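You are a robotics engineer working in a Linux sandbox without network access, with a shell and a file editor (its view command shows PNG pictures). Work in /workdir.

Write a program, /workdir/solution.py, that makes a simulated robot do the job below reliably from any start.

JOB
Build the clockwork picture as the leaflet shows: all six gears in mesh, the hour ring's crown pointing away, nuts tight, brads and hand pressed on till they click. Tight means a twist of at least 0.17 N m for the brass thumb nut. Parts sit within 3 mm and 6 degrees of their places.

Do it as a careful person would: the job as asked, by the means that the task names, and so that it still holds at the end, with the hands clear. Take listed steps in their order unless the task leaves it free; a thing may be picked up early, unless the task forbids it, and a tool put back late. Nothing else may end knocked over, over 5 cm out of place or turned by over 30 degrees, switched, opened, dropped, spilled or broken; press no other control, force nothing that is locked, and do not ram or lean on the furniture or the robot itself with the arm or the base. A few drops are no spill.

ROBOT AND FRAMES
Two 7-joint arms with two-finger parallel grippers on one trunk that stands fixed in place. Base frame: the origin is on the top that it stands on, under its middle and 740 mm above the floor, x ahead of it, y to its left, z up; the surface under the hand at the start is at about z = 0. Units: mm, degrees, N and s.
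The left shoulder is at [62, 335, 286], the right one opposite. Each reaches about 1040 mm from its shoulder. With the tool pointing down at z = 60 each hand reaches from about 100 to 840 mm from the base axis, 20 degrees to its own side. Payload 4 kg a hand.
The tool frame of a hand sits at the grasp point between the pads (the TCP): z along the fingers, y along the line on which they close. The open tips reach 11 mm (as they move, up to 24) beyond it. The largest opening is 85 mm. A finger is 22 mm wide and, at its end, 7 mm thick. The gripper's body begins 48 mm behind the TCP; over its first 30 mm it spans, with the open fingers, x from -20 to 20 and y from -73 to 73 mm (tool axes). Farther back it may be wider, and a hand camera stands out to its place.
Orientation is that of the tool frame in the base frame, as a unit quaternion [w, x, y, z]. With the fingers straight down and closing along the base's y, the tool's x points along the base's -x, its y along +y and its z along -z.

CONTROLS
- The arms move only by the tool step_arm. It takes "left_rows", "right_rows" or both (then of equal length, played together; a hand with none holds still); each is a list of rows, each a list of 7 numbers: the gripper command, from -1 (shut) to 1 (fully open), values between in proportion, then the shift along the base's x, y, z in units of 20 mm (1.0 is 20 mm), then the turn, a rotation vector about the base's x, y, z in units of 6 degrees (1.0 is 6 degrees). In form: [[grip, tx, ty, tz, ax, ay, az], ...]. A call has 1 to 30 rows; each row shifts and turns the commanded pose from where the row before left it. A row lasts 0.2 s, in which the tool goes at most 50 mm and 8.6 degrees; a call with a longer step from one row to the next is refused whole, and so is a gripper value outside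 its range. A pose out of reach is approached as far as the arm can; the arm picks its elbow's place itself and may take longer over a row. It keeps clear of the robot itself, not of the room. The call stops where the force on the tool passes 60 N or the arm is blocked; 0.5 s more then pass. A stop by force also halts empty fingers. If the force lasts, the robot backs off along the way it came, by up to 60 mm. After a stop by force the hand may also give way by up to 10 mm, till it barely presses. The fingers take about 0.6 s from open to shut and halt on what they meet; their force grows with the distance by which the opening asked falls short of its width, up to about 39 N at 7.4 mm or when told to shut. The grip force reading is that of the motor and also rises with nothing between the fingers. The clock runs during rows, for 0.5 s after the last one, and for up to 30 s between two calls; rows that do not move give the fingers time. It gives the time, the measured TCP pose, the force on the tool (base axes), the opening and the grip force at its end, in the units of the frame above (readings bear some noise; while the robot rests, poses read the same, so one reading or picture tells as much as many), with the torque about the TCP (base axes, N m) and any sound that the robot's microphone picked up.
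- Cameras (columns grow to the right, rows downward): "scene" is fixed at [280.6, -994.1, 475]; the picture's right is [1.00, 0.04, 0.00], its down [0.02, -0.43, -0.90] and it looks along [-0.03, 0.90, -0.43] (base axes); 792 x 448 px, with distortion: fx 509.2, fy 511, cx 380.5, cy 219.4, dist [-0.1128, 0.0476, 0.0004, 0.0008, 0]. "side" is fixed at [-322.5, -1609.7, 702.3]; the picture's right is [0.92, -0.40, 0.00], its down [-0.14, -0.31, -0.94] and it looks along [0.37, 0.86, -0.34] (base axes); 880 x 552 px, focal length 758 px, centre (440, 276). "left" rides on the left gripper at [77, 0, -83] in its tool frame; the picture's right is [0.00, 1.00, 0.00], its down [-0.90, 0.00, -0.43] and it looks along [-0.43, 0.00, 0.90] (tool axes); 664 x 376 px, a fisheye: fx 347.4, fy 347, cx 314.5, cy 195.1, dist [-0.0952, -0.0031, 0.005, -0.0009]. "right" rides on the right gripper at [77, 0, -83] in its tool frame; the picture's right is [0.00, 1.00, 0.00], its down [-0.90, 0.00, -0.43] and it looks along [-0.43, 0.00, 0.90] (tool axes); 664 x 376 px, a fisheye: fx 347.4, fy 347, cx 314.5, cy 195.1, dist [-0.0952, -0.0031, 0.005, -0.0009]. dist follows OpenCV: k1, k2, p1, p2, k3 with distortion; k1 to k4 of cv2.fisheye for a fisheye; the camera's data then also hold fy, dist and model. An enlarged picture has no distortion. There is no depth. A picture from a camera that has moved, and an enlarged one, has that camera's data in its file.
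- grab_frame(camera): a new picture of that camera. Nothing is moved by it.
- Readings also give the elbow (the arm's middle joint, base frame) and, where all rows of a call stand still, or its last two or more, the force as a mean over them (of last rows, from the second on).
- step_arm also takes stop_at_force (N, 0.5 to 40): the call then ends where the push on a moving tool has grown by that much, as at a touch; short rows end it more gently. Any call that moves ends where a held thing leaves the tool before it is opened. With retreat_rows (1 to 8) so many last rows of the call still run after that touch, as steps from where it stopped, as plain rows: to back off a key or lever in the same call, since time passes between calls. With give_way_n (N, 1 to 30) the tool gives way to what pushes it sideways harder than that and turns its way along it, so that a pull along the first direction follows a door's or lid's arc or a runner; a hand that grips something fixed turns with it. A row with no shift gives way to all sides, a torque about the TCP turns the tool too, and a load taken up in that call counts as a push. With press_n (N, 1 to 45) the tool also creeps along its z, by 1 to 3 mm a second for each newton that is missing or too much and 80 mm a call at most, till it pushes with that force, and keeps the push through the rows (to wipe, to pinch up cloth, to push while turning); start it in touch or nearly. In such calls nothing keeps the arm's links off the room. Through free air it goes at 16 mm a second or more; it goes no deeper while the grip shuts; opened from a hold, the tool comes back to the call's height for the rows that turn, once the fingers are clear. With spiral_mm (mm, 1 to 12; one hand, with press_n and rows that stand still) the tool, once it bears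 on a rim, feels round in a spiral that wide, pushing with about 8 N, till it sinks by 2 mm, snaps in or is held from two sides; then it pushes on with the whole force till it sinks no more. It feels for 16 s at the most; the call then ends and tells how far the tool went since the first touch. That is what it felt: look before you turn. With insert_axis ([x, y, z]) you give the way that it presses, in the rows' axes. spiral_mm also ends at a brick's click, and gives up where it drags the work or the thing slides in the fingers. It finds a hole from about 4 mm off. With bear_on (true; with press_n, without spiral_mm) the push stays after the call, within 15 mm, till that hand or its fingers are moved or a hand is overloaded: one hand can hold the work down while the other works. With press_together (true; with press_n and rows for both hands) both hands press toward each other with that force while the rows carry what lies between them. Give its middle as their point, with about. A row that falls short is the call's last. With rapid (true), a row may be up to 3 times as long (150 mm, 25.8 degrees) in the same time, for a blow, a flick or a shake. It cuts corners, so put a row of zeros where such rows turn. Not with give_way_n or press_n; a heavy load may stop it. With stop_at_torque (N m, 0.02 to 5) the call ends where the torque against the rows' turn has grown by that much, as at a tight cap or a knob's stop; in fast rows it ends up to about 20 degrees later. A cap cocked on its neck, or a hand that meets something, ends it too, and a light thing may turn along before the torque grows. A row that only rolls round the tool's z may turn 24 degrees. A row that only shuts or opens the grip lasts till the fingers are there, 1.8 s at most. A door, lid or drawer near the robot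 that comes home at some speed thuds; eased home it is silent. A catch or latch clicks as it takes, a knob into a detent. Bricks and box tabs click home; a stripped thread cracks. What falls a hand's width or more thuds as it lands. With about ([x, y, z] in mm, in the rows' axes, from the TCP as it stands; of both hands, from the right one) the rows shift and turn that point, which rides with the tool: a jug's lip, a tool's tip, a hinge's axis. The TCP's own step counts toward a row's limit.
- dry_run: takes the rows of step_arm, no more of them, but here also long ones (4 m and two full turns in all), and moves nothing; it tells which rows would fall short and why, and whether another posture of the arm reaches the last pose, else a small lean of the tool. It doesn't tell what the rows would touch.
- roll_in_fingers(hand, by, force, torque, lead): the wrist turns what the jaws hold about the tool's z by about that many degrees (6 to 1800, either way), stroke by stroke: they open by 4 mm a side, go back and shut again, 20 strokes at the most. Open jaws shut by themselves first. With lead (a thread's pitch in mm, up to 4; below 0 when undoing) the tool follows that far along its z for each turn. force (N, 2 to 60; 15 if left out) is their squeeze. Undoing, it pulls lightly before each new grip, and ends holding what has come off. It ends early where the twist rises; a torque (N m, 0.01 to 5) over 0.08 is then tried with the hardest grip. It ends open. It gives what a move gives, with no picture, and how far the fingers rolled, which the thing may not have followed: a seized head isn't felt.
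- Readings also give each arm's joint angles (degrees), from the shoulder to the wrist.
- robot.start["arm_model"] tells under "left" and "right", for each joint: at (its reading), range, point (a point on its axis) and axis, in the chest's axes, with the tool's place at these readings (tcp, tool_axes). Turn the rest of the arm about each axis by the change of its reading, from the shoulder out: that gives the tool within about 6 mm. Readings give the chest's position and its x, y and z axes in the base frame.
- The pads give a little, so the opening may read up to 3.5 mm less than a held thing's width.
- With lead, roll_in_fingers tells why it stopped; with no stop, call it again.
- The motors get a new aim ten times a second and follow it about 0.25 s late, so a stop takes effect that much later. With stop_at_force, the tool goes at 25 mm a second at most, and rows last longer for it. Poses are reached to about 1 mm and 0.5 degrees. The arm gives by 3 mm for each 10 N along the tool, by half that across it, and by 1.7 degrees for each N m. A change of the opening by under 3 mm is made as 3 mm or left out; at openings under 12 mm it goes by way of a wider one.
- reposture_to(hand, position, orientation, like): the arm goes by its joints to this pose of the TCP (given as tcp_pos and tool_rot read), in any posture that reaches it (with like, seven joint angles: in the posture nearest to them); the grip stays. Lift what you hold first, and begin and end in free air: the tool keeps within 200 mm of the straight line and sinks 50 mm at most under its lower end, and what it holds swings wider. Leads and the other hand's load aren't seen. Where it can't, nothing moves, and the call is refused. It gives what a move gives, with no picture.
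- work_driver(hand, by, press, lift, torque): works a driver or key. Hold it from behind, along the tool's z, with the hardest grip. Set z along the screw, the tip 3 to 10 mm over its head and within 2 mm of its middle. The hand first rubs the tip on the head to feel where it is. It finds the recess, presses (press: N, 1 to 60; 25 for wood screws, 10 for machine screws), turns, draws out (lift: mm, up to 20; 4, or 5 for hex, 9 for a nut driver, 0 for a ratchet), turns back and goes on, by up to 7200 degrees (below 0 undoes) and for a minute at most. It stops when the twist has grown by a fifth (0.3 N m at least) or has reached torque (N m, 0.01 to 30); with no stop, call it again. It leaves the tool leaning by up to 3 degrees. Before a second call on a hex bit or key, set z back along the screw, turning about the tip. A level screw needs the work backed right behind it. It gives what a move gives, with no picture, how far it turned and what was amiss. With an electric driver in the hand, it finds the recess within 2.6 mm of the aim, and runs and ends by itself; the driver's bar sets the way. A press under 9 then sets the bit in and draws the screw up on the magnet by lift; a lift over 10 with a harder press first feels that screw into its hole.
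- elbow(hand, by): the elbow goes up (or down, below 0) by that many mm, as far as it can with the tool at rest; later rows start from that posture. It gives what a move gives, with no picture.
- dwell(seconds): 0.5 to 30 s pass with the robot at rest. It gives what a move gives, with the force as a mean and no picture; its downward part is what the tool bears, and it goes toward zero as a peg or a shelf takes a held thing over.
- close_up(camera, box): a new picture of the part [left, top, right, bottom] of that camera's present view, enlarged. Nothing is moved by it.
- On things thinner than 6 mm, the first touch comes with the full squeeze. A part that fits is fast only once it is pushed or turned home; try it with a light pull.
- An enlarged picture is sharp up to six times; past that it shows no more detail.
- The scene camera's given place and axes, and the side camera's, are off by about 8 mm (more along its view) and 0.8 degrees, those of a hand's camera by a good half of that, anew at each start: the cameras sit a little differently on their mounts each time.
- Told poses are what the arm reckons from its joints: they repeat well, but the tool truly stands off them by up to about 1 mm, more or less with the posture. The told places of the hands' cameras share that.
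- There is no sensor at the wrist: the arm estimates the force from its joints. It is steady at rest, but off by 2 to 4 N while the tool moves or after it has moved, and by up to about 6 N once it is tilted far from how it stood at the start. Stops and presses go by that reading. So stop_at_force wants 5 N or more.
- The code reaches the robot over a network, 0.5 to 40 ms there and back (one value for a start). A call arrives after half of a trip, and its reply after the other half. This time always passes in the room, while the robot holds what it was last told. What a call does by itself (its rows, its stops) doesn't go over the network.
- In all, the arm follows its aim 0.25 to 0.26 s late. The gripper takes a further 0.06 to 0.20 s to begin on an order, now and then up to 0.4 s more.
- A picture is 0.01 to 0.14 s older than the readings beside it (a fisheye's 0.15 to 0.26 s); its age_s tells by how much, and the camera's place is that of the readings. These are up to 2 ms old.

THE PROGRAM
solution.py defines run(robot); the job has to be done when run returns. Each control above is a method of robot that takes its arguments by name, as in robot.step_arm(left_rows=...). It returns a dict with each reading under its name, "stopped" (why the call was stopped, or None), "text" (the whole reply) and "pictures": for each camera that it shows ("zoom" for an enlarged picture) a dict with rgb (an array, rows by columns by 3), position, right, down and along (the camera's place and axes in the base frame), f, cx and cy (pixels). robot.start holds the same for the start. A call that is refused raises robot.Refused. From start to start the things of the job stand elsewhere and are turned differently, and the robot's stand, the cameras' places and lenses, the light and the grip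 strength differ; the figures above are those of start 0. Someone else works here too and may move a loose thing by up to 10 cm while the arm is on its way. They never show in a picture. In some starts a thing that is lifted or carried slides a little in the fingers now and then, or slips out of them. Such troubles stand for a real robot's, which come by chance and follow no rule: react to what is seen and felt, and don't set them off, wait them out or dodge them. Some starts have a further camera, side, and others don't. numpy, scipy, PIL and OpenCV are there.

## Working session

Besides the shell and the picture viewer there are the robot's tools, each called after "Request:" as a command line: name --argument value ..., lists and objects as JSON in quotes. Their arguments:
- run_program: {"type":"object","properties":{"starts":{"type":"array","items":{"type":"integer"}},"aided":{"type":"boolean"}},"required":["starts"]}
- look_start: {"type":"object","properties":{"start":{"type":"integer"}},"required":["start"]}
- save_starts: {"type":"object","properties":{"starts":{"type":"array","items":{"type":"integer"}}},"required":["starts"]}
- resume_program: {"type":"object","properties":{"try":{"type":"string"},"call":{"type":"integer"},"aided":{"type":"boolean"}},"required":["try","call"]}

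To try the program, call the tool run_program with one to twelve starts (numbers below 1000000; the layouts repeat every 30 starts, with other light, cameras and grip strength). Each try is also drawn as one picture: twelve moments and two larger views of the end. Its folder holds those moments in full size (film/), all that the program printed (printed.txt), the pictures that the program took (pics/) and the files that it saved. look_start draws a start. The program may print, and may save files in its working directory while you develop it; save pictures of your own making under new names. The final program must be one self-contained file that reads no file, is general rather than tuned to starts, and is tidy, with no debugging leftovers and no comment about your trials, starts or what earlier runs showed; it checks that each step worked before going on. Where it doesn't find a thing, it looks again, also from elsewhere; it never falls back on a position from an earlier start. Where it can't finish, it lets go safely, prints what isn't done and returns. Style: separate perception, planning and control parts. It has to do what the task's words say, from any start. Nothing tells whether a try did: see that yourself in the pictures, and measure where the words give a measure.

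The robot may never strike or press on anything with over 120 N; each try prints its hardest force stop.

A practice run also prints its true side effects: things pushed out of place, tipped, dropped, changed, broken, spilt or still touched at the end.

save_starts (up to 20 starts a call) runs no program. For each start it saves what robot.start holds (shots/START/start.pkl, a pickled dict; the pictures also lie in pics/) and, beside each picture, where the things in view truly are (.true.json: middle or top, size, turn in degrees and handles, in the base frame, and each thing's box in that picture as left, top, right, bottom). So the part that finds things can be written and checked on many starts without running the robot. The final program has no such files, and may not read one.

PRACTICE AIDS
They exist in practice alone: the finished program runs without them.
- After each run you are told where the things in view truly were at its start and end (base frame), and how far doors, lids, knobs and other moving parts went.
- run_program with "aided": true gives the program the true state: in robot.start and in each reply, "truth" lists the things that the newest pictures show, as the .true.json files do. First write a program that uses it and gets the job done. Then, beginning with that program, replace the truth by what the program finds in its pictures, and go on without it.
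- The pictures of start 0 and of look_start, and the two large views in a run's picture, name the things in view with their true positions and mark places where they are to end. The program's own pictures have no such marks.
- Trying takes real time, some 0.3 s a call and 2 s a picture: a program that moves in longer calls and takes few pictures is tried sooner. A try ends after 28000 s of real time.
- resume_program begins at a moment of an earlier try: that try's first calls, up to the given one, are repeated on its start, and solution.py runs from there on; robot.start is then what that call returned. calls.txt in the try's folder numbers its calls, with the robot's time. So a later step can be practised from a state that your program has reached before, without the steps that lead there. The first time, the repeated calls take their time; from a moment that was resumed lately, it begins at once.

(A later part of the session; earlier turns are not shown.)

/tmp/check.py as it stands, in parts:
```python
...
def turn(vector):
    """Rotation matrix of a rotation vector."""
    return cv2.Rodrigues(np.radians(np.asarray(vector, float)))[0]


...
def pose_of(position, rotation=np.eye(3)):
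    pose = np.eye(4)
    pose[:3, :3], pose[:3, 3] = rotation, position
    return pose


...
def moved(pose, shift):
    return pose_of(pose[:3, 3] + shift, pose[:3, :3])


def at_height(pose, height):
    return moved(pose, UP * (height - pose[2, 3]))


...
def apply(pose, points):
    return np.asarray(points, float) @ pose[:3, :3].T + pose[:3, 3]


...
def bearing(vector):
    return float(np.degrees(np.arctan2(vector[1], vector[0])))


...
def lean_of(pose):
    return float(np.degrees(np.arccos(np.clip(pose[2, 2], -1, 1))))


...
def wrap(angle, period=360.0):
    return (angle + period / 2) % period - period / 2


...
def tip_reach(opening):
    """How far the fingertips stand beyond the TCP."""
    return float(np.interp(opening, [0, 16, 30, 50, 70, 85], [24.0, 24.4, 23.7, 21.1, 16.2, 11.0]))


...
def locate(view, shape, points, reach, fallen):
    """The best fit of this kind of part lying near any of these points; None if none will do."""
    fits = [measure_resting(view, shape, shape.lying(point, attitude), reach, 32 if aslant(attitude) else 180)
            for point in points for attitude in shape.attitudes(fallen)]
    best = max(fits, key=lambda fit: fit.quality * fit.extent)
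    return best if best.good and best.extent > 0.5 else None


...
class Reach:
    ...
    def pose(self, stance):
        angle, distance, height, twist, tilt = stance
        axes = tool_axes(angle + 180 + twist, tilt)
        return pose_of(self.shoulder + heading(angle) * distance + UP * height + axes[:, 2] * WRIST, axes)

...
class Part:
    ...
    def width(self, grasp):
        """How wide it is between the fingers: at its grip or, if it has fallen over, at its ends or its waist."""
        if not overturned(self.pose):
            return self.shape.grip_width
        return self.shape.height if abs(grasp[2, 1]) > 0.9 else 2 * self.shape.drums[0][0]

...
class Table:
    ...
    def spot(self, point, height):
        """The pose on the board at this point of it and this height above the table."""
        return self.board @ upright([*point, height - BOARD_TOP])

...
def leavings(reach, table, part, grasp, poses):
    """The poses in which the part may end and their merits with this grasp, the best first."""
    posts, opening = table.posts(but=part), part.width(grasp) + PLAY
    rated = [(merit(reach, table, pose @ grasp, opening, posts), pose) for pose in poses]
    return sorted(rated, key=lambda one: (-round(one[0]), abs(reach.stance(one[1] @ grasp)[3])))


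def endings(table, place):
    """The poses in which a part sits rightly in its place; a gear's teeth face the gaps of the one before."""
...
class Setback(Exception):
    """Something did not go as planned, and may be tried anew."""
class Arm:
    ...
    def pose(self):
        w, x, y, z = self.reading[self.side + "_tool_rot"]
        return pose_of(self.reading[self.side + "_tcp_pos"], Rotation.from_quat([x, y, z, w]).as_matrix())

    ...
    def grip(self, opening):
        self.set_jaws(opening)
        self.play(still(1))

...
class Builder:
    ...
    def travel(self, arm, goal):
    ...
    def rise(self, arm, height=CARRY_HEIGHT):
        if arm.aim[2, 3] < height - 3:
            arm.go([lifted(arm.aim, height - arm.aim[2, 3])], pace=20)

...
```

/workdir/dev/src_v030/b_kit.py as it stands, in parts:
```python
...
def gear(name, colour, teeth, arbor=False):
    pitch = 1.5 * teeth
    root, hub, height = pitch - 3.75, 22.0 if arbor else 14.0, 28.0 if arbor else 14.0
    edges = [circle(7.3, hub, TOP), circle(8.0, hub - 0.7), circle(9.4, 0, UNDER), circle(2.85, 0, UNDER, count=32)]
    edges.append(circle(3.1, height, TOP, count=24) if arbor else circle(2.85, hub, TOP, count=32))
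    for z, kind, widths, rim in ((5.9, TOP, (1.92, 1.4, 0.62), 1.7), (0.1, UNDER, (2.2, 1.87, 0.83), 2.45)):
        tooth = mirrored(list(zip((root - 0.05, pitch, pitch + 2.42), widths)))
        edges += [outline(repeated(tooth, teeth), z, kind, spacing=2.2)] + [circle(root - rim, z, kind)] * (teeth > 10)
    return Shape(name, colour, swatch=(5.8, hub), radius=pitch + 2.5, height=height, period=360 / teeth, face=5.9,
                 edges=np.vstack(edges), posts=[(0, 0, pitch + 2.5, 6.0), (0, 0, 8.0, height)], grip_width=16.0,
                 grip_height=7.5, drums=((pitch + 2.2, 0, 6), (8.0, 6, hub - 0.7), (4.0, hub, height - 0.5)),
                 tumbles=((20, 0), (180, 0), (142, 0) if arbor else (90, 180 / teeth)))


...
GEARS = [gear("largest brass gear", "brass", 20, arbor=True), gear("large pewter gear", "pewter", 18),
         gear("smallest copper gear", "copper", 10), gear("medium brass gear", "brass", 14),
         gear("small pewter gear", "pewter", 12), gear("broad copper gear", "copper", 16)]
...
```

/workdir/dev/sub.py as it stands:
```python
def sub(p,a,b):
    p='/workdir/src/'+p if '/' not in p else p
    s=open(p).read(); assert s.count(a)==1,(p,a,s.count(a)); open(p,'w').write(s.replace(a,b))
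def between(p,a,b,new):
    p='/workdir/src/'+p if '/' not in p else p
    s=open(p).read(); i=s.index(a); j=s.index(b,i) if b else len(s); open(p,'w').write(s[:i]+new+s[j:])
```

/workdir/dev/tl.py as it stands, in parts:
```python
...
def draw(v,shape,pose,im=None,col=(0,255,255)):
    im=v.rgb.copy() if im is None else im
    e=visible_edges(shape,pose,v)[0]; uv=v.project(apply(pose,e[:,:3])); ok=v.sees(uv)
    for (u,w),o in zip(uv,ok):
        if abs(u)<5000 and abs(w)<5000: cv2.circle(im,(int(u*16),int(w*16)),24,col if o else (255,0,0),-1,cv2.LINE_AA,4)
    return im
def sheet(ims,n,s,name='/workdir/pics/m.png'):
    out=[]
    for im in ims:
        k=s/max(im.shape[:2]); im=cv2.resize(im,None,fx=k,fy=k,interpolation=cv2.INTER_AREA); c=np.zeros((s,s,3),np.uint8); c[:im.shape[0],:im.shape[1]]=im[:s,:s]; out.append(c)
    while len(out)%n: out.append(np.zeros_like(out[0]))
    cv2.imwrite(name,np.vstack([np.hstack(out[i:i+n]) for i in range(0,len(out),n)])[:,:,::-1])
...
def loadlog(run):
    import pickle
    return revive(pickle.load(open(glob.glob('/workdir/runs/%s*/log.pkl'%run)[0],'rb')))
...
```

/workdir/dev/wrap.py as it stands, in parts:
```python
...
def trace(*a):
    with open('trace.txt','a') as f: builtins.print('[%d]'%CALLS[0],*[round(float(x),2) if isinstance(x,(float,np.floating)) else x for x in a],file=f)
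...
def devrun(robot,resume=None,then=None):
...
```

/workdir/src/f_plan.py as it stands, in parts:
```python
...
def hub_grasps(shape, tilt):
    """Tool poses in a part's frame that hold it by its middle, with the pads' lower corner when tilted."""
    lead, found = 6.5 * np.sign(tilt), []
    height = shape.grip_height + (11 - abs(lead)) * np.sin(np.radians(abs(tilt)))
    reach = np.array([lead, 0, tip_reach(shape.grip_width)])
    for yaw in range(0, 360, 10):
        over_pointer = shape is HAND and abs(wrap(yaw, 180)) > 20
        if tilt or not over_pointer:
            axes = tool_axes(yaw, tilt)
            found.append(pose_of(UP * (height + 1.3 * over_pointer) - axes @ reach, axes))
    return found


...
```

View /workdir/pics/m.png

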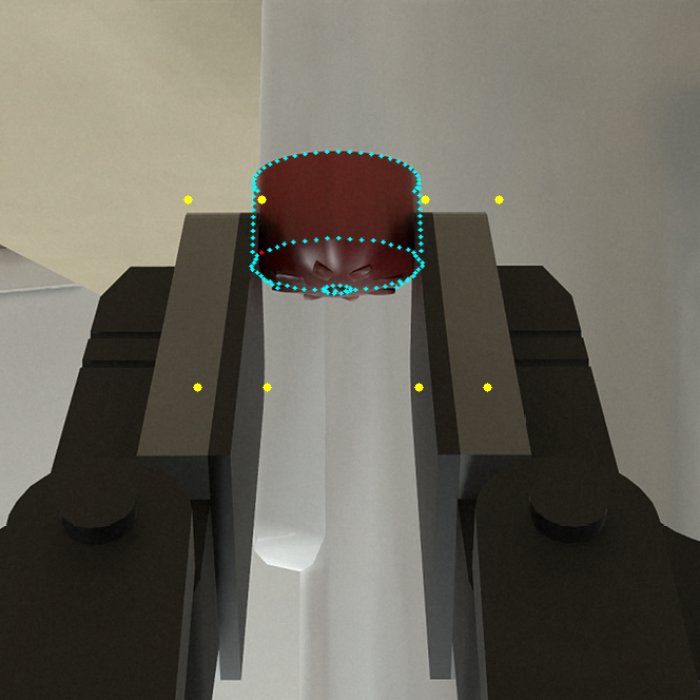

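```bash
cd /workdir && python - <<'EOF'
exec(open('/workdir/dev/sub.py').read())
sub('f_plan.py','''    lead, found = 6.5 * np.sign(tilt), []
    height = shape.grip_height + (11 - abs(lead)) * np.sin(np.radians(abs(tilt)))
    reach = np.array([lead, 0, tip_reach(shape.grip_width)])
''','''    slope, found = np.sin(np.radians(abs(tilt))), []
    edge = min(4.5, 1.4 / slope) if tilt else 11  # from that corner to the part's axis
    height = shape.grip_height + edge * slope - min(3 * slope, 0.9)
    reach = np.array([np.sign(tilt) * (11 - edge), 0, tip_reach(shape.grip_width)])
''')
sub('f_plan.py','1.3 * over_pointer','1.5 * over_pointer')
EOF
cat > solution.py <<'EOF'
exec(open('/workdir/dev/wrap.py').read())
def run(robot): devrun(robot,('031_start63',335))
EOF
```

```text
(no output)
```

Request:
resume_program --try "031_start63" --call 335 --aided true

```text
start 63: the program ran to its end; ended at 1552 s after 261 calls; force stops 0; side effects: none; picture: runs/033_start63/film.png
truly, at the start (base frame, mm): largest brass gear middle [360.0, 576.0, 14.0], turned -99.0 degrees; large pewter gear middle [208.0, -111.0, 7.0], turned -30.0 degrees; smallest copper gear middle [148.0, 310.0, 7.0], turned 156.0 degrees; medium brass gear middle [29.0, -151.0, 7.0], turned 118.0 degrees; small pewter gear middle [171.0, -280.0, 7.0], turned -78.0 degrees; broad copper gear middle [304.0, -103.0, 7.0], turned -27.0 degrees; copper spacer middle [278.0, 338.0, 7.0], turned -31.0 degrees; copper spacer middle [98.0, 402.0, 7.0], turned -4.0 degrees; hour ring middle [219.0, 451.0, 12.0], turned 2.0 degrees; enamel brad middle [279.0, -178.0, 6.0], turned -165.0 degrees; enamel brad middle [498.0, -51.0, 6.0], turned 175.0 degrees; enamel brad middle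 [46.0, -242.0, 6.0], turned -48.0 degrees; enamel brad middle [148.0, 22.0, 6.0], turned -15.0 degrees; enamel brad middle [325.0, 434.0, 6.0], turned 163.0 degrees; brass thumb nut middle [115.0, 137.0, 7.0], turned -94.0 degrees; brass thumb nut middle [390.0, 466.0, 7.0], turned -165.0 degrees
truly, at the end (base frame, mm): largest brass gear middle [266.0, 222.0, 34.0], turned 74.0 degrees; large pewter gear middle [278.0, 165.0, 27.0], turned -18.0 degrees; smallest copper gear middle [243.0, 141.0, 27.0], turned 2.0 degrees; medium brass gear middle [233.0, 105.0, 27.0], turned 114.0 degrees; small pewter gear middle [271.0, 93.0, 27.0], turned -97.0 degrees; broad copper gear middle [297.0, 59.0, 27.0], turned -8.0 degrees; copper spacer middle [212.0, 223.0, 25.0], turned 36.0 degrees; copper spacer middle [319.0, 222.0, 25.0], turned -20.0 degrees; hour ring middle [272.0, 222.0, 34.0], turned -90.0 degrees; enamel brad middle [233.0, 105.0, 40.0], turned -60.0 degrees; enamel brad middle [271.0, 93.0, 40.0], turned 150.0 degrees; enamel brad middle [297.0, 59.0, 40.0], turned 15.0 degrees; enamel brad middle [278.0, 165.0, 40.0], turned -75.0 degrees; enamel brad middle [243.0, 141.0, 40.0], turned 104.0 degrees; brass thumb nut middle [213.0, 222.0, 44.0], turned 138.0 degrees; brass thumb nut middle [319.0, 222.0, 44.0], turned -106.0 degrees
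[391] Setback: the right arm did not get there: stopped in row 6 (right hand): the held thing left the tool; the commanded pose is now t
[449] Setback: the right arm did not get there: stopped in row 4 (right hand): the held thing left the tool; the commanded pose is now t
[596] DONE 17
```

```bash
cd /workdir; awk -F'[][]' '($2>=335 && $2<=346) || ($2>=384 && $2<=410) || ($2>=444 && $2<=470)' runs/033_start63/trace.txt | cut -c1-190; sed -n '/step 16/,$p' runs/033_start63/trace.txt | cut -c1-170
```

```text
[337] == step 10 enamel brad t 604.0
[339]   lies enamel brad right [  46.32 -241.01    0.04   -0.02    0.02   12.3 ] 0.9 0.9 [ 79.6  299.19 -28.78  -7.65  42.01]
[341]     feel [-0.13  0.27  0.17] [-1.3, -1.2, 0.9] None
[342]   opening 16.0 [-0.13  0.37  0.17]
[342]   resting [145.84 -60.6    4.1 ] 0.0 [ 47.61 440.62 -29.53 -32.99  42.27]
[346]     feel [0.83 0.04 2.14] [-1.3, -1.5, 7.0] None
[386]   lies copper spacer right [115.37  89.15   0.01  -0.    -0.   -60.  ] 1.0 0.97 [ 82.48 422.59  52.18  -2.48   0.  ]
[388]     feel [ 0.33 -0.45 -0.78] [0.2, -1.4, 3.1] None
[389]   opening 14.8 [ 0.43 -0.25 -0.48]
[390]   held [ 0.17 -0.54 27.39] [0.23 0.48 0.02 0.02 0.02 0.  ] 1.0 0.72
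[391] Setback: the right arm did not get there: stopped in row 6 (right hand): the held thing left the tool; the commanded pose is now the measured one
[391] == setback t 715.8
[395]       fits copper spacer [(90, 90, 8, 0.96, 0.96), (90, 90, 8, 0.96, 0.96), (90, -90, 7, 0.95, 0.95), (90, -90, 7, 0.95, 0.95)]
[395]     blob [116.85  42.69] 11.74 copper spacer [116.14  36.41   7.52 -69.19  69.51  69.02]
[398]   lies copper spacer left [ 97.47 402.07  -0.06   0.05   0.03   0.37] 0.97 0.97 [ 60.65 296.73 -27.23  -0.65  41.99]
[400]     feel [ 0.17 -0.15  0.38] [-0.7, 3.1, 2.0] None
[401]   opening 14.8 [ 0.17 -0.15  0.38]
[401]   resting [204.17 329.47   7.  ] 0.0 [ -0.4  360.87 -26.53  -0.01  41.91]
[405]     feel [ 0.08 -0.19  2.04] [-1.7, 1.1, 4.4] None
[445]     feel [-0.56 -0.11 -0.28] [-1.8, -2.0, 1.4] None
[446]   opening 14.8 [-0.56 -0.11 -0.28]
[447]   held [ 0.53  0.35 27.6 ] [-0.06 -0.15 -0.02 -0.01 -0.03  0.  ] 1.0 0.75
[449] Setback: the right arm did not get there: stopped in row 4 (right hand): the held thing left the tool; the commanded pose is now the measured one
[449] == setback t 830.2
[453]       fits copper spacer [(90, 5, 7, 0.98, 0.98), (90, -175, 7, 0.98, 0.98), (95, 94, 8, 0.47, 0.47), (95, 94, 8, 0.47, 0.47)]
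[453]     blob [ 70. 142.] 11.66 copper spacer [ 62.   142.09   7.5   -3.75  90.1    3.72]
[455]   lies copper spacer right [ 62.07 142.63   7.5   -3.82  90.2    3.79] 0.98 0.98 [ 71.16 513.08  15.4  -66.41  28.  ]
[457]     feel [-0.52 -0.11  1.12] [0.5, -2.1, 1.0] None
[458]   opening 14.8 [-0.52 -0.11  1.02]
[458]   resting [ 85.18 178.98   9.15] 20.11 [ 111.27  546.1   -28.55 -111.27  -42.  ]
[462]     feel [0.5  0.01 1.92] [1.2, -1.6, 2.7] None
[464]   skipped the right arm has no clear way
[468]       fits copper spacer [(0, 132, 0, 0.95, 0.95), (89, 115, 7, 0.4, 0.4), (91, -65, 8, 0.35, 0.35), (90, 92, 7, 0.24, 0.24)]
[468]     blob [ 82.69 178.69] 9.88 copper spacer [ 82.32 178.69  -0.    -0.    -0.     0.  ]
[469]     blob [54. 31.] 42.2 None None
[470]       fits copper spacer [(91, -28, 8, 0.51, 0.51), (89, 152, 7, 0.49, 0.49), (89, -26, 7, 0.44, 0.44), (91, 154, 8, 0.44, 0.44)]
[470]     blob [107. 296.] 19.11 None None
[561] == step 16 clock hand t 1481.1
[563]   lies clock hand right [ 78.63  -1.81   0.    -0.     0.   -67.18] 0.81 0.81 [ 58.99 392.03  -2.33 -56.32  34.99]
[565]     feel [ 0.6  -0.14  0.3 ] [-3.1, -1.1, 0.5] None
[566]   opening 16.0 [ 0.6  -0.14  0.4 ]
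[566]   resting [ 326.3  -239.61    5.5 ] 0.0 [ 21.07 466.21  -2.12   3.73  35.05]
[570]     feel [-0.23  0.37  2.4 ] [-3.0, -2.1, 4.9] None
[574]   lies clock hand right [ 326.27 -239.23    0.03   -0.     -0.    -47.55] 0.84 0.84 [ 18.73 281.19  51.2  -43.73   0.  ]
[576]     feel [ 0.13 -0.97  0.17] [0.6, -0.9, 0.5] None
[577]   opening 16.0 [ 0.23 -0.97  0.17]
[578]   held [-0.56 -0.83 27.07] [-0.06  0.97 -0.1  -0.01 -0.08 -1.11] 0.81 0.56
[581]   board [265.81 150.01  18.51  -0.06   0.11   0.08]
[582]   held [-0.62  0.14 26.97] [ 0.36  0.02 -0.54 -0.    0.2   0.08] 0.83 0.58
[584]     feel [0.39 0.28 1.35] [1.5, -0.5, 3.9] None
[584]   short 0.35
[588]     feel [0.19 0.27 5.62] [0.4, -0.9, 3.7] stopped in row 19 (right hand): the force on the tool changed by as mu
[589]     heard snap
[589]   press 25 [ 0.09  0.57 -1.68] [-2.3, -10.1, 25.3]
[593]   board [265.72 149.95  18.1   -0.06   0.1    0.1 ]
[594]   seat [ 0.34  0.31 -0.25 -0.44  0.07  0.26] 0.82 0.82
[596] DONE 17
```

```bash
cd /workdir && cat >> dev/wrap.py <<'EOF'
def inject(chance,seed,fixed={}):
    """practice only: lets parts fall over or beside the board, to try the recovery"""
    rng=np.random.default_rng(seed); fired=set(); old=Builder.line_up
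    def line_up(self,arm,place):
        k=STEPS.index(place)
        if k not in fired:
            fired.add(k); r=rng.random(); xy=rng.uniform(-1,1,2)*(BOARD_HALF+25)
            if k in fixed or (r<chance and place.shape is not RING):
                xy=fixed.get(k,xy)
                if xy is None: self.rise(arm)
                else:
                    ending=leavings(arm.reach,self.table,self.held,self.grasp,endings(self.table,place))[0][1]
                    goal=at_height(ending@self.grasp,CARRY_HEIGHT); goal=moved(goal,(self.table.spot(xy,0)[:3,3]-ending[:3,3])*[1,1,0])
                    try: self.travel(arm,goal)
                    except Setback: return old(self,arm,place)
                arm.grip(self.held.width(self.grasp)+8); arm.grip(0)
                print('INJECT',k,place.shape.name,None if xy is None else np.round(xy))
                raise Setback('injected')
        return old(self,arm,place)
    Builder.line_up=line_up
_print=print
def quiet():
    global print
    def print(*a,**k):
        if a and a[0]=='Setback:': trace(*a)
        else: _print(*a,**k)
EOF
cat > solution.py <<'EOF'
exec(open('/workdir/dev/wrap.py').read())
ATTEMPTS=6
def run(robot):
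    quiet(); inject(0.3,int(abs(robot.start['left_tcp_pos'][0]*10+robot.start['right_tcp_pos'][1]*70)),{13:None}); devrun(robot)
EOF
```

```text
(no output)
```

Request:
run_program --starts '[60,62,65,68]' --aided true

```text
start 60: the program ran to its end; ended at 493 s after 244 calls; force stops 0; side effects: none; picture: runs/034_start60/film.png
truly, at the start (base frame, mm): largest brass gear middle [491.0, 263.0, 14.0], turned -48.0 degrees; large pewter gear middle [414.0, -395.0, 7.0], turned -113.0 degrees; smallest copper gear middle [270.0, 344.0, 7.0], turned -70.0 degrees; medium brass gear middle [321.0, -429.0, 7.0], turned -7.0 degrees; small pewter gear middle [483.0, -475.0, 7.0], turned -10.0 degrees; broad copper gear middle [124.0, -430.0, 7.0], turned -154.0 degrees; copper spacer middle [365.0, 150.0, 7.0], turned -83.0 degrees; copper spacer middle [390.0, 238.0, 7.0], turned -120.0 degrees; hour ring middle [268.0, 202.0, 12.0], turned -1.0 degrees; enamel brad middle [243.0, -365.0, 6.0], turned -154.0 degrees; enamel brad middle [107.0, -207.0, 6.0], turned -25.0 degrees; enamel brad middle [300.0, -287.0, 6.0], turned -11.0 degrees; enamel brad middle [195.0, -236.0, 6.0], turned -177.0 degrees; enamel brad middle [419.0, 89.0, 6.0], turned -128.0 degrees; brass thumb nut middle [154.0, -18.0, 7.0], turned -128.0 degrees; brass thumb nut middle [128.0, 163.0, 7.0], turned 22.0 degrees
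truly, at the end (base frame, mm): largest brass gear middle [315.0, -28.0, 34.0], turned 6.0 degrees; large pewter gear middle [335.0, -101.0, 39.0], turned 58.0 degrees; smallest copper gear middle [270.0, 344.0, 7.0], turned -70.0 degrees; medium brass gear middle [321.0, -429.0, 7.0], turned -7.0 degrees; small pewter gear middle [483.0, -475.0, 7.0], turned -10.0 degrees; broad copper gear middle [124.0, -430.0, 7.0], turned -154.0 degrees; copper spacer middle [365.0, 150.0, 7.0], turned -83.0 degrees; copper spacer middle [390.0, 238.0, 7.0], turned -120.0 degrees; hour ring middle [268.0, 202.0, 12.0], turned -1.0 degrees; enamel brad middle [243.0, -365.0, 6.0], turned -154.0 degrees; enamel brad middle [107.0, -207.0, 6.0], turned -25.0 degrees; enamel brad middle [300.0, -287.0, 6.0], turned -11.0 degrees; enamel brad middle [195.0, -236.0, 6.0], turned -177.0 degrees; enamel brad middle [419.0, 89.0, 6.0], turned -128.0 degrees; brass thumb nut middle [154.0, -18.0, 7.0], turned -128.0 degrees; brass thumb nut middle [128.0, 163.0, 7.0], turned 22.0 degrees
[244] GAVE UP the large pewter gear could not be fitted

start 62: the program ran to its end; ended at 1846 s after 727 calls; force stops 0; side effects: none; picture: runs/034_start62/film.png
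truly, at the start (base frame, mm): largest brass gear middle [315.0, 161.0, 14.0], turned -93.0 degrees; large pewter gear middle [63.0, -510.0, 7.0], turned 103.0 degrees; smallest copper gear middle [491.0, 229.0, 7.0], turned 167.0 degrees; medium brass gear middle [125.0, -12.0, 7.0], turned -110.0 degrees; small pewter gear middle [302.0, -362.0, 7.0], turned -75.0 degrees; broad copper gear middle [393.0, -456.0, 7.0], turned 180.0 degrees; copper spacer middle [189.0, 74.0, 7.0], turned -156.0 degrees; copper spacer middle [73.0, 101.0, 7.0], turned -109.0 degrees; hour ring middle [215.0, 202.0, 12.0], turned 0.0 degrees; enamel brad middle [158.0, -133.0, 6.0], turned -118.0 degrees; enamel brad middle [201.0, -429.0, 6.0], turned 125.0 degrees; enamel brad middle [182.0, -270.0, 6.0], turned 54.0 degrees; enamel brad middle [224.0, -388.0, 6.0], turned 157.0 degrees; enamel brad middle [218.0, 323.0, 6.0], turned 105.0 degrees; brass thumb nut middle [305.0, 269.0, 7.0], turned 99.0 degrees; brass thumb nut middle [421.0, 300.0, 7.0], turned -98.0 degrees
truly, at the end (base frame, mm): largest brass gear middle [266.0, -28.0, 34.0], turned 66.0 degrees; large pewter gear middle [277.0, -84.0, 27.0], turned -151.0 degrees; smallest copper gear middle [242.0, -109.0, 27.0], turned 105.0 degrees; medium brass gear middle [233.0, -145.0, 27.0], turned -165.0 degrees; small pewter gear middle [270.0, -157.0, 27.0], turned 48.0 degrees; broad copper gear middle [297.0, -191.0, 27.0], turned -139.0 degrees; copper spacer middle [318.0, -28.0, 25.0], turned -97.0 degrees; copper spacer middle [213.0, -27.0, 25.0], turned -137.0 degrees; hour ring middle [273.0, -27.0, 34.0], turned -91.0 degrees; enamel brad middle [232.0, -145.0, 40.0], turned -15.0 degrees; enamel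 brad middle [296.0, -191.0, 40.0], turned -136.0 degrees; enamel brad middle [277.0, -85.0, 40.0], turned 0.0 degrees; enamel brad middle [270.0, -157.0, 40.0], turned -105.0 degrees; enamel brad middle [242.0, -109.0, 40.0], turned 180.0 degrees; brass thumb nut middle [212.0, -28.0, 44.0], turned -32.0 degrees; brass thumb nut middle [318.0, -28.0, 44.0], turned 41.0 degrees
[127] INJECT 0 largest brass gear [ 42. -92.]
[213] INJECT 2 smallest copper gear [ 29. -79.]
[262] INJECT 3 medium brass gear [-35. 100.]
[525] INJECT 13 hour ring None
[635] INJECT 14 brass thumb nut [-51. -46.]
[727] DONE 17

start 65: the program ran to its end; ended at 1494 s after 755 calls; force stops 0; side effects: none; picture: runs/034_start65/film.png
truly, at the start (base frame, mm): largest brass gear middle [379.0, 222.0, 14.0], turned -81.0 degrees; large pewter gear middle [90.0, -144.0, 7.0], turned -116.0 degrees; smallest copper gear middle [428.0, 346.0, 7.0], turned -20.0 degrees; medium brass gear middle [230.0, -214.0, 7.0], turned -69.0 degrees; small pewter gear middle [251.0, -308.0, 7.0], turned 92.0 degrees; broad copper gear middle [370.0, -278.0, 7.0], turned 116.0 degrees; copper spacer middle [251.0, 455.0, 7.0], turned -99.0 degrees; copper spacer middle [139.0, 221.0, 7.0], turned -174.0 degrees; hour ring middle [265.0, 302.0, 12.0], turned 0.0 degrees; enamel brad middle [147.0, -278.0, 6.0], turned 82.0 degrees; enamel brad middle [161.0, 15.0, 6.0], turned -141.0 degrees; enamel brad middle [429.0, -173.0, 6.0], turned -99.0 degrees; enamel brad middle [536.0, -311.0, 6.0], turned -20.0 degrees; enamel brad middle [580.0, 272.0, 6.0], turned -33.0 degrees; brass thumb nut middle [364.0, 340.0, 7.0], turned 176.0 degrees; brass thumb nut middle [271.0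, 177.0, 7.0], turned 108.0 degrees
truly, at the end (base frame, mm): largest brass gear middle [315.0, 72.0, 34.0], turned -59.0 degrees; large pewter gear middle [338.0, 25.0, 41.0], turned 18.0 degrees; smallest copper gear middle [428.0, 346.0, 7.0], turned -20.0 degrees; medium brass gear middle [230.0, -214.0, 7.0], turned -69.0 degrees; small pewter gear middle [251.0, -308.0, 7.0], turned 92.0 degrees; broad copper gear middle [370.0, -278.0, 7.0], turned 116.0 degrees; copper spacer middle [251.0, 455.0, 7.0], turned -99.0 degrees; copper spacer middle [139.0, 221.0, 7.0], turned -174.0 degrees; hour ring middle [265.0, 302.0, 12.0], turned 0.0 degrees; enamel brad middle [147.0, -278.0, 6.0], turned 82.0 degrees; enamel brad middle [161.0, 15.0, 6.0], turned -141.0 degrees; enamel brad middle [429.0, -173.0, 6.0], turned -99.0 degrees; enamel brad middle [536.0, -311.0, 6.0], turned -20.0 degrees; enamel brad middle [580.0, 272.0, 6.0], turned -33.0 degrees; brass thumb nut middle [364.0, 340.0, 7.0], turned 176.0 degrees; brass thumb nut middle [271.0, 177.0, 7.0], turned 108.0 degrees
[133] INJECT 1 large pewter gear [15. 21.]
[755] GAVE UP the large pewter gear could not be fitted

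start 68: the program ran to its end; ended at 1403 s after 567 calls; force stops 0; side effects: none; picture: runs/034_start68/film.png
truly, at the start (base frame, mm): largest brass gear middle [461.0, 197.0, 14.0], turned 169.0 degrees; large pewter gear middle [79.0, -475.0, 7.0], turned 39.0 degrees; smallest copper gear middle [375.0, 76.0, 7.0], turned 8.0 degrees; medium brass gear middle [66.0, -174.0, 7.0], turned -175.0 degrees; small pewter gear middle [492.0, -380.0, 7.0], turned 39.0 degrees; broad copper gear middle [145.0, -181.0, 7.0], turned -174.0 degrees; copper spacer middle [463.0, -125.0, 7.0], turned 30.0 degrees; copper spacer middle [299.0, 94.0, 7.0], turned 91.0 degrees; hour ring middle [265.0, 202.0, 12.0], turned 0.0 degrees; enamel brad middle [393.0, -469.0, 6.0], turned -142.0 degrees; enamel brad middle [310.0, -380.0, 6.0], turned 11.0 degrees; enamel brad middle [279.0, -321.0, 6.0], turned 143.0 degrees; enamel brad middle [460.0, -544.0, 6.0], turned 89.0 degrees; enamel brad middle [437.0, 7.0, 6.0], turned -100.0 degrees; brass thumb nut middle [382.0, 214.0, 7.0], turned 58.0 degrees; brass thumb nut middle [161.0, 101.0, 7.0], turned -53.0 degrees
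truly, at the end (base frame, mm): largest brass gear middle [314.0, -29.0, 34.0], turned 136.0 degrees; large pewter gear middle [327.0, -85.0, 27.0], turned 77.0 degrees; smallest copper gear middle [292.0, -109.0, 27.0], turned -91.0 degrees; medium brass gear middle [282.0, -145.0, 27.0], turned -126.0 degrees; small pewter gear middle [321.0, -158.0, 27.0], turned -176.0 degrees; broad copper gear middle [347.0, -191.0, 27.0], turned 142.0 degrees; copper spacer middle [368.0, -28.0, 25.0], turned -114.0 degrees; copper spacer middle [262.0, -29.0, 25.0], turned 30.0 degrees; hour ring middle [321.0, -29.0, 34.0], turned -90.0 degrees; enamel brad middle [327.0, -85.0, 40.0], turned 30.0 degrees; enamel brad middle [347.0, -191.0, 40.0], turned 150.0 degrees; enamel brad middle [321.0, -157.0, 40.0], turned -90.0 degrees; enamel brad middle [292.0, -110.0, 40.0], turned -75.0 degrees; enamel brad middle [282.0, -145.0, 40.0], turned -75.0 degrees; brass thumb nut middle [367.0, -28.0, 44.0], turned -28.0 degrees; brass thumb nut middle [261.0, -29.0, 44.0], turned 98.0 degrees
[278] INJECT 8 enamel brad [-94.  46.]
[375] INJECT 11 copper spacer [ -91. -144.]
[444] INJECT 13 hour ring None
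[524] INJECT 15 brass thumb nut [-83. 148.]
[562] INJECT 16 clock hand [ -5. -34.]
[567] GAVE UP the clock hand could not be fitted
```

```bash
cd /workdir && sed -n '/step 1 large/,$p' runs/034_start60/trace.txt | grep -v "== setback" | cut -c1-200 | head -48
```

```text
[115] == step 1 large pewter gear t 211.0
[118]   lies large pewter gear right [ 415.72 -395.47   -0.1     0.09   -0.05    7.35] 0.96 0.96 [ -10.27  358.89   56.05 -122.42    0.09]
[120]     feel [ 0.28 -0.26  0.8 ] [1.4, -0.6, 1.0] None
[121]   opening 14.7 [ 0.98 -0.36  0.8 ]
[122]   held [ 0.43  0.83 32.71] [-0.05 -0.74  0.16  0.04  0.04 -0.63] 0.96 0.61
[124] Setback: the right arm did not get there: stopped in row 29 (right hand): the held thing left the tool; the commanded pose is now the measured one
[126]   seat [ 2.45 -4.12 10.86  2.36  1.95  0.81] 0.34 0.34
[128]   seat [-0.34 -3.29  6.41  3.84 -1.56 -3.53] 0.31 0.31
[130]   seat [-3.78 -0.71  1.67 -0.83 -4.02 -5.98] 0.33 0.33
[133]   seat [-1.25  1.13 25.36 -3.68 -1.9   1.78] 0.32 0.32
[136]       fits large pewter gear [(92, 32, 29, 0.66, 0.62), (92, 31, 29, 0.65, 0.62), (90, -150, 29, 0.68, 0.58), (25, -86, 10, 0.61, 0.61)]
[136]     blob [ 697. -584.] 36.4 large pewter gear [ 689.79 -596.13   29.08   -8.61   94.37   41.12]
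[139]   lies large pewter gear right [ 690.64 -607.3    29.13   16.86   91.58   26.77] 0.3 0.3 [ -22.72  685.52   67.21 -125.36   -0.  ]
[142]       fits large pewter gear [(90, -49, 29, 0.39, 0.39), (90, -21, 29, 0.33, 0.33), (89, -124, 29, 0.32, 0.32), (90, 72, 29, 0.27, 0.27)]
[142]     blob [ 678.6  -621.77] 50.78 None None
[143]       fits large pewter gear [(90, -174, 29, 0.28, 0.28), (90, 4, 29, 0.27, 0.27), (90, -153, 29, 0.24, 0.24), (20, -115, 10, 0.2, 0.2)]
[143]     blob [ 734. -197.] 32.2 None None
[143]     spots [([512.0, -710.0], 0.73), ([448.0, -776.0], 0.73), ([566.0, -652.0], 0.73), ([458.0, -592.0], 0.73), ([490.0, -608.0], 0.73), ([518.0, -606.0], 0.73), ([534.0, -684.0], 0.73), ([518.0,
[144]       fits large pewter gear [(0, 0, 0, 0.0, 0.0), (20, -19, 10, 0.0, 0.0), (20, 86, 10, 0.0, 0.0), (20, 101, 10, 0.0, 0.0)]
[145]       fits large pewter gear [(90, 11, 29, 0.16, 0.16), (20, -132, 10, 0.12, 0.12), (18, -13, 10, 0.11, 0.11), (91, 89, 29, 0.09, 0.09)]
[146]       fits large pewter gear [(0, 0, 0, 0.0, 0.0), (20, -24, 10, 0.0, 0.0), (20, 69, 10, 0.0, 0.0), (20, 122, 10, 0.0, 0.0)]
[147]       fits large pewter gear [(0, 0, 0, 0.0, 0.0), (20, 21, 10, 0.0, 0.0), (20, 58, 10, 0.0, 0.0), (20, 141, 10, 0.0, 0.0)]
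[150]     blob [ 685.86 -638.89] 57.43 None None
[151]       fits large pewter gear [(0, 155, 0, 0.38, 0.38), (89, 77, 29, 0.19, 0.19), (20, -146, 10, 0.19, 0.19), (89, -20, 29, 0.19, 0.19)]
[151]     blob [ 503. -487.] 11.4 small pewter gear [ 484.12 -475.1    -0.16   -0.02   -0.06   -9.98]
[152]       fits large pewter gear [(21, 165, 10, 0.51, 0.28), (91, 59, 29, 0.35, 0.35), (20, 148, 10, 0.49, 0.24), (88, -165, 29, 0.42, 0.26)]
[152]     blob [ 263. -806.] 26.93 None None
[152]     spots [([760.0, -812.0], 0.96), ([302.0, -704.0], 0.79), ([318.0, -696.0], 0.78), ([316.0, -666.0], 0.77), ([286.0, -762.0], 0.77), ([316.0, -742.0], 0.76), ([324.0, -634.0], 0.75), ([456.0,
[153]       fits large pewter gear [(89, -170, 29, 0.2, 0.19), (90, -1, 29, 0.09, 0.08), (90, 152, 29, 0.07, 0.07), (21, -173, 10, 0.06, 0.06)]
[154]       fits large pewter gear [(0, 0, 0, 0.0, 0.0), (20, -4, 10, 0.0, 0.0), (20, 37, 10, 0.0, 0.0), (20, 141, 10, 0.0, 0.0)]
[155]       fits large pewter gear [(0, 0, 0, 0.0, 0.0), (20, 2, 10, 0.0, 0.0), (20, 71, 10, 0.0, 0.0), (20, 111, 10, 0.0, 0.0)]
[156]       fits large pewter gear [(0, 0, 0, 0.0, 0.0), (20, 17, 10, 0.0, 0.0), (20, 66, 10, 0.0, 0.0), (20, 137, 10, 0.0, 0.0)]
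[160]       fits large pewter gear [(90, 147, 29, 0.41, 0.41), (90, -104, 29, 0.4, 0.4), (89, -25, 29, 0.34, 0.34), (89, 131, 29, 0.27, 0.27)]
[160]     blob [ 696.09 -617.03] 46.18 None None
[161]       fits large pewter gear [(91, 131, 29, 0.07, 0.07), (90, 88, 29, 0.05, 0.05), (90, -29, 29, 0.05, 0.05), (90, -88, 29, 0.05, 0.05)]
[161]     blob [ 745. -832.] 35.34 None None
[162]       fits large pewter gear [(19, -41, 10, 0.2, 0.14), (91, 156, 29, 0.19, 0.12), (20, 151, 10, 0.17, 0.12), (21, -21, 10, 0.16, 0.11)]
[162]     blob [ 752.24 -320.52] 13.07 None None
[162]     spots [([760.0, -836.0], 0.99), ([376.0, -392.0], 0.78), ([394.0, -402.0], 0.78), ([336.0, -376.0], 0.78), ([366.0, -370.0], 0.78), ([342.0, -356.0], 0.77), ([456.0, -282.0], 0.75), ([340.0,
[163]       fits large pewter gear [(21, 82, 10, 0.03, 0.03), (90, 7, 29, 0.03, 0.03), (0, 40, 0, 0.02, 0.02), (20, 92, 10, 0.02, 0.02)]
[164]       fits large pewter gear [(21, 152, 10, 0.11, 0.11), (91, -125, 29, 0.11, 0.09), (179, -40, 14, 0.1, 0.1), (20, 91, 10, 0.08, 0.08)]
[165]       fits large pewter gear [(90, -126, 29, 0.09, 0.09), (19, 91, 10, 0.08, 0.08), (91, -90, 29, 0.08, 0.08), (19, 91, 10, 0.08, 0.08)]
[166]       fits large pewter gear [(20, -91, 10, 0.1, 0.08), (21, -97, 10, 0.09, 0.08), (19, 171, 10, 0.08, 0.08), (0, -139, 0, 0.08, 0.08)]
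[170]       fits large pewter gear [(90, -43, 29, 0.35, 0.32), (90, 93, 29, 0.31, 0.31), (91, -102, 29, 0.33, 0.27), (20, 82, 10, 0.25, 0.25)]
[170]     blob [286. 143.] 25.0 None None
[170]     spots [([272.0, 268.0], 0.9), ([-18.0, -286.0], 0.88), ([22.0, -148.0], 0.88), ([-38.0, -302.0], 0.87), ([6.0, -180.0], 0.87), ([-24.0, 232.0], 0.87), ([-44.0, -180.0], 0.87), ([14.0, -204.0
[171]       fits large pewter gear [(179, 158, 14, 0.18, 0.18), (90, -172, 29, 0.17, 0.17), (90, -111, 29, 0.17, 0.17), (89, 7, 29, 0.16, 0.16)]
[172]       fits large pewter gear [(89, 93, 29, 0.11, 0.11), (89, 88, 29, 0.1, 0.1), (90, -170, 29, 0.1, 0.1), (90, -43, 29, 0.1, 0.08)]
```

```bash
cd /workdir && sed -n '/INJECT 16/,$p' runs/034_start68/trace.txt | grep -v "== setback" | cut -c1-200 | head -14; echo; sed -n '/INJECT 1 /,$p' runs/034_start65/trace.txt | grep -v "== setback" | cut -c1-200 | head -22
```

```text
[562] INJECT 16 clock hand [ -5. -34.]
[562] Setback: injected
[566]       fits clock hand [(89, -145, 8, 0.59, 0.47), (89, -95, 8, 0.53, 0.42), (166, 52, 11, 0.46, 0.46), (89, -93, 8, 0.51, 0.4)]
[566]     blob [ 677. -583.] 51.87 None None
[566]     spots [([308.0, -120.0], 0.65), ([338.0, -88.0], 0.51), ([694.0, -586.0], 0.5), ([336.0, -72.0], 0.49), ([346.0, -10.0], 0.44), ([326.0, -156.0], 0.43), ([60.0, -18.0], 0.42), ([314.0, -196.
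[567]       fits clock hand [(88, -92, 24, 0.61, 0.61), (89, -92, 24, 0.59, 0.59), (164, -54, 29, 0.45, 0.44), (90, 156, 26, 0.42, 0.4)]
[567]     picked [ 311.39 -103.51   24.12   19.13  117.54 -121.66]
[567] Setback: the clock hand is out of reach
[567] Setback: the clock hand is out of reach
[567] Setback: the clock hand is out of reach
[567] Setback: the clock hand is out of reach
[567] Setback: the clock hand is out of reach
[567] GAVE UP the clock hand could not be fitted

[133] INJECT 1 large pewter gear [15. 21.]
[133] Setback: injected
[135]   seat [ 0.64  0.75  5.92 -0.39  1.7  -8.06] 0.24 0.24
[137]   seat [-0.37 -0.13  3.83 -0.34 -0.3  -2.14] 0.2 0.2
[139]   seat [-2.63 -0.02  8.1   0.31 -5.23 -0.75] 0.15 0.15
[142]   seat [-1.85 -1.72 20.5   3.92 -0.04 -8.63] 0.22 0.22
[145]     blob [281.8 239. ] 7.97 None None
[145]     spots [([-36.0, -254.0], 0.82), ([-44.0, -188.0], 0.82), ([16.0, -228.0], 0.82), ([-4.0, -202.0], 0.81), ([260.0, 256.0], 0.81), ([-40.0, -148.0], 0.81), ([-34.0, -288.0], 0.81), ([20.0, -19
[146]       fits large pewter gear [(20, 153, 10, 0.23, 0.23), (19, 166, 10, 0.22, 0.22), (21, -151, 10, 0.22, 0.22), (91, 34, 29, 0.19, 0.19)]
[147]       fits large pewter gear [(20, 179, 10, 0.19, 0.19), (90, 8, 29, 0.16, 0.16), (20, 42, 10, 0.14, 0.14), (19, -25, 10, 0.14, 0.14)]
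[148]       fits large pewter gear [(90, -158, 29, 0.04, 0.04), (90, 33, 29, 0.03, 0.03), (90, -94, 29, 0.03, 0.03), (90, -92, 29, 0.03, 0.03)]
[149]       fits large pewter gear [(90, 90, 29, 0.08, 0.08), (89, 88, 29, 0.07, 0.07), (89, 176, 29, 0.07, 0.07), (90, -153, 29, 0.06, 0.06)]
[152]     blob [435.  73.] 9.49 None None
[153]       fits large pewter gear [(90, 42, 29, 0.21, 0.16), (91, 30, 29, 0.19, 0.15), (21, 153, 10, 0.16, 0.16), (90, -150, 29, 0.17, 0.14)]
[153]     blob [108. 286.] 15.62 None None
[153]     spots [([314.0, -238.0], 0.8), ([26.0, 154.0], 0.8), ([-2.0, 168.0], 0.79), ([288.0, -220.0], 0.79), ([28.0, 194.0], 0.79), ([292.0, -196.0], 0.79), ([-22.0, 186.0], 0.79), ([4.0, 192.0], 0.
[154]       fits large pewter gear [(0, 0, 0, 0.0, 0.0), (20, -26, 10, 0.0, 0.0), (20, 88, 10, 0.0, 0.0), (20, 96, 10, 0.0, 0.0)]
[155]       fits large pewter gear [(0, 0, 0, 0.0, 0.0), (20, 8, 10, 0.0, 0.0), (20, 90, 10, 0.0, 0.0), (20, 152, 10, 0.0, 0.0)]
[156]       fits large pewter gear [(89, -89, 29, 0.05, 0.04), (89, -89, 29, 0.05, 0.04), (90, 179, 29, 0.04, 0.03), (90, 149, 29, 0.04, 0.03)]
[157]       fits large pewter gear [(0, 0, 0, 0.0, 0.0), (20, 15, 10, 0.0, 0.0), (20, 81, 10, 0.0, 0.0), (20, 148, 10, 0.0, 0.0)]
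[160]     spots [([262.0, 374.0], 0.87), ([262.0, 352.0], 0.83), ([298.0, -244.0], 0.82), ([290.0, -196.0], 0.82), ([238.0, 346.0], 0.81), ([262.0, 258.0], 0.81), ([308.0, -166.0], 0.8), ([292.0, -164
[161]       fits large pewter gear [(91, 2, 29, 0.19, 0.19), (19, 141, 10, 0.13, 0.13), (19, 37, 10, 0.11, 0.11), (91, -88, 29, 0.1, 0.1)]
```

```bash
cd /workdir && python - <<'EOF'
exec(open('/workdir/dev/tl.py').read())
ims=[]
for r,lo,hi in (('034_start60',126,133),('034_start65',135,142)):
    L=[x for x in loadlog(r) if x[0]=='seat' and lo<=x[-1]<=hi]
    ims+=[x[1].rgb for x in L[:3]]
L=[x for x in loadlog('034_start68') if x[0]=='pick' and x[-1]>=560]
ims+=[L[-1][1].rgb, draw(L[-1][1],HAND,pose_of([311.39,-103.51,24.12],turn([19.13,117.54,-121.66])))]
sheet(ims,4,380)
EOF
```

```text
(no output)
```

View /workdir/pics/m.png

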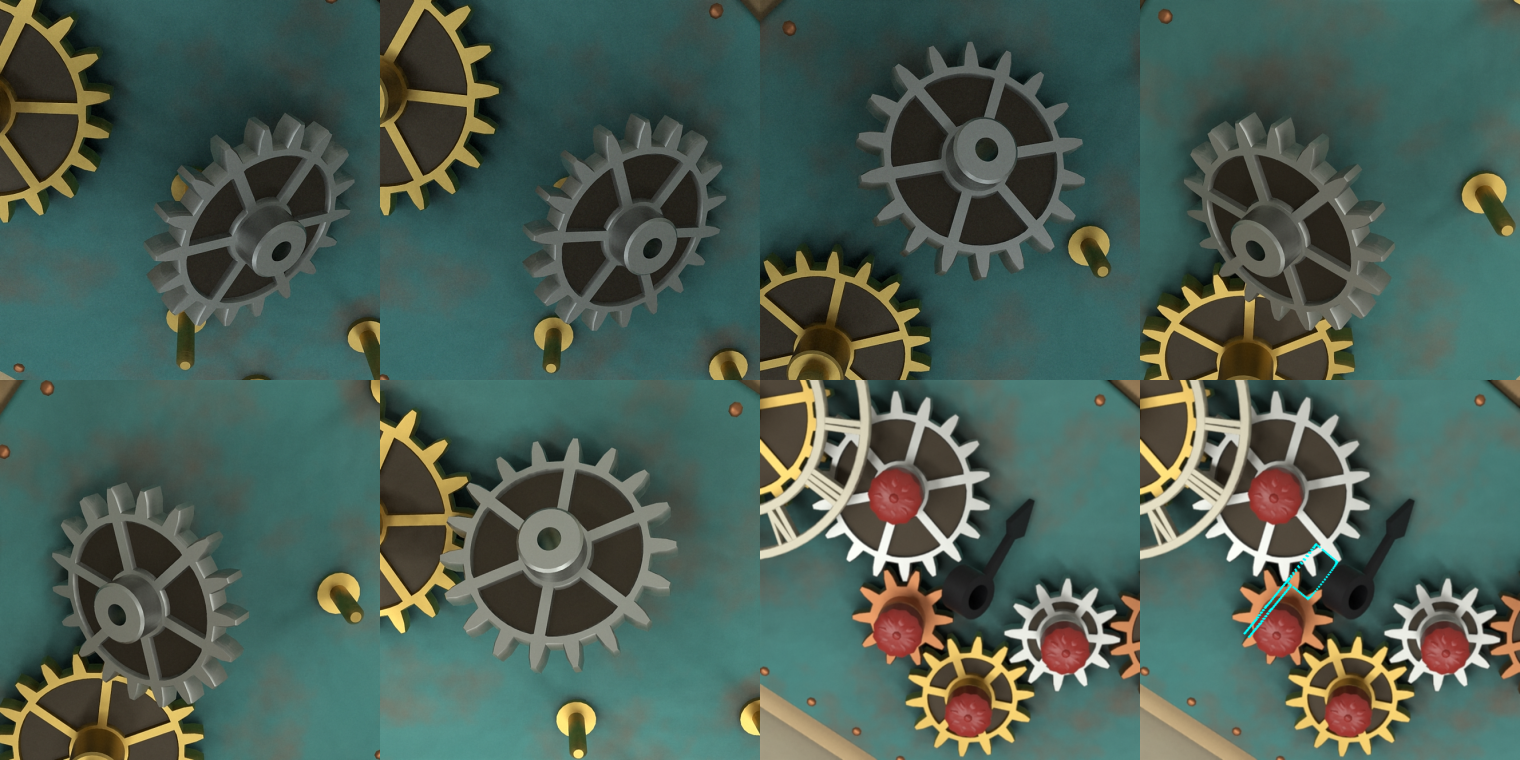

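```bash
cd /workdir && python - <<'EOF'
exec(open('/workdir/dev/sub.py').read())
sub('b_kit.py','''tumbles=((20, 0), (180, 0), (142, 0) if arbor''','''tumbles=((20, 0), (40, 0), (180, 0), (142, 0) if arbor''')
EOF
cat > dev/t15.py <<'EOF'
exec(open('/workdir/dev/tl.py').read())
def trace(*a): print(*a)
ims=[]
for r,lo,hi in (('034_start60',126,133),('034_start65',135,142)):
    for x in [x for x in loadlog(r) if x[0]=='seat' and lo<=x[-1]<=hi]:
        v,seat=x[1],x[3]; t0=time.time()
        fit=locate(v,GEARS[1],[seat[:3,3]-UP*2],28,True)
        print(r,fit and (apply(fit.pose,UP*7),round(lean_of(fit.pose)),round(bearing(fit.pose[:,2]))),round(time.time()-t0,1))
        ims.append(draw(v,GEARS[1],fit.pose) if fit else v.rgb)
sheet(ims,4,300)
EOF
python dev/t15.py
```

```text
      fits large pewter gear [(90, 90, 47, 0.46, 0.46), (39, -60, 37, 0.43, 0.43), (21, -58, 28, 0.41, 0.41), (21, -84, 28, 0.41, 0.41)]
034_start60 None 3.8
      fits large pewter gear [(38, -67, 37, 0.48, 0.48), (21, -56, 28, 0.43, 0.43), (20, -84, 28, 0.42, 0.42), (40, -90, 37, 0.41, 0.41)]
034_start60 None 3.9
      fits large pewter gear [(40, -74, 37, 0.56, 0.56), (90, 31, 47, 0.5, 0.47), (90, 97, 47, 0.47, 0.47), (21, -91, 28, 0.45, 0.45)]
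034_start60 None 3.7
      fits large pewter gear [(39, -71, 37, 0.46, 0.46), (90, -30, 47, 0.42, 0.42), (20, -87, 28, 0.41, 0.41), (90, 103, 47, 0.4, 0.4)]
034_start60 None 3.8
      fits large pewter gear [(38, 49, 37, 0.53, 0.53), (91, -148, 47, 0.4, 0.4), (91, 29, 47, 0.43, 0.35), (90, 38, 47, 0.45, 0.28)]
034_start65 None 3.7
      fits large pewter gear [(38, 47, 37, 0.51, 0.51), (90, -152, 47, 0.44, 0.44), (89, 30, 47, 0.43, 0.34), (88, 53, 47, 0.37, 0.37)]
034_start65 None 3.8
      fits large pewter gear [(35, 48, 36, 0.87, 0.87), (39, 28, 37, 0.4, 0.39), (90, 121, 47, 0.45, 0.29), (20, 42, 28, 0.36, 0.36)]
034_start65 (array([337.89,  25.2 ,  41.83]), 35, 48) 3.7
      fits large pewter gear [(38, 48, 37, 0.49, 0.49), (40, 32, 37, 0.35, 0.35), (40, 89, 37, 0.35, 0.35), (91, 149, 47, 0.38, 0.3)]
034_start65 None 3.8
```

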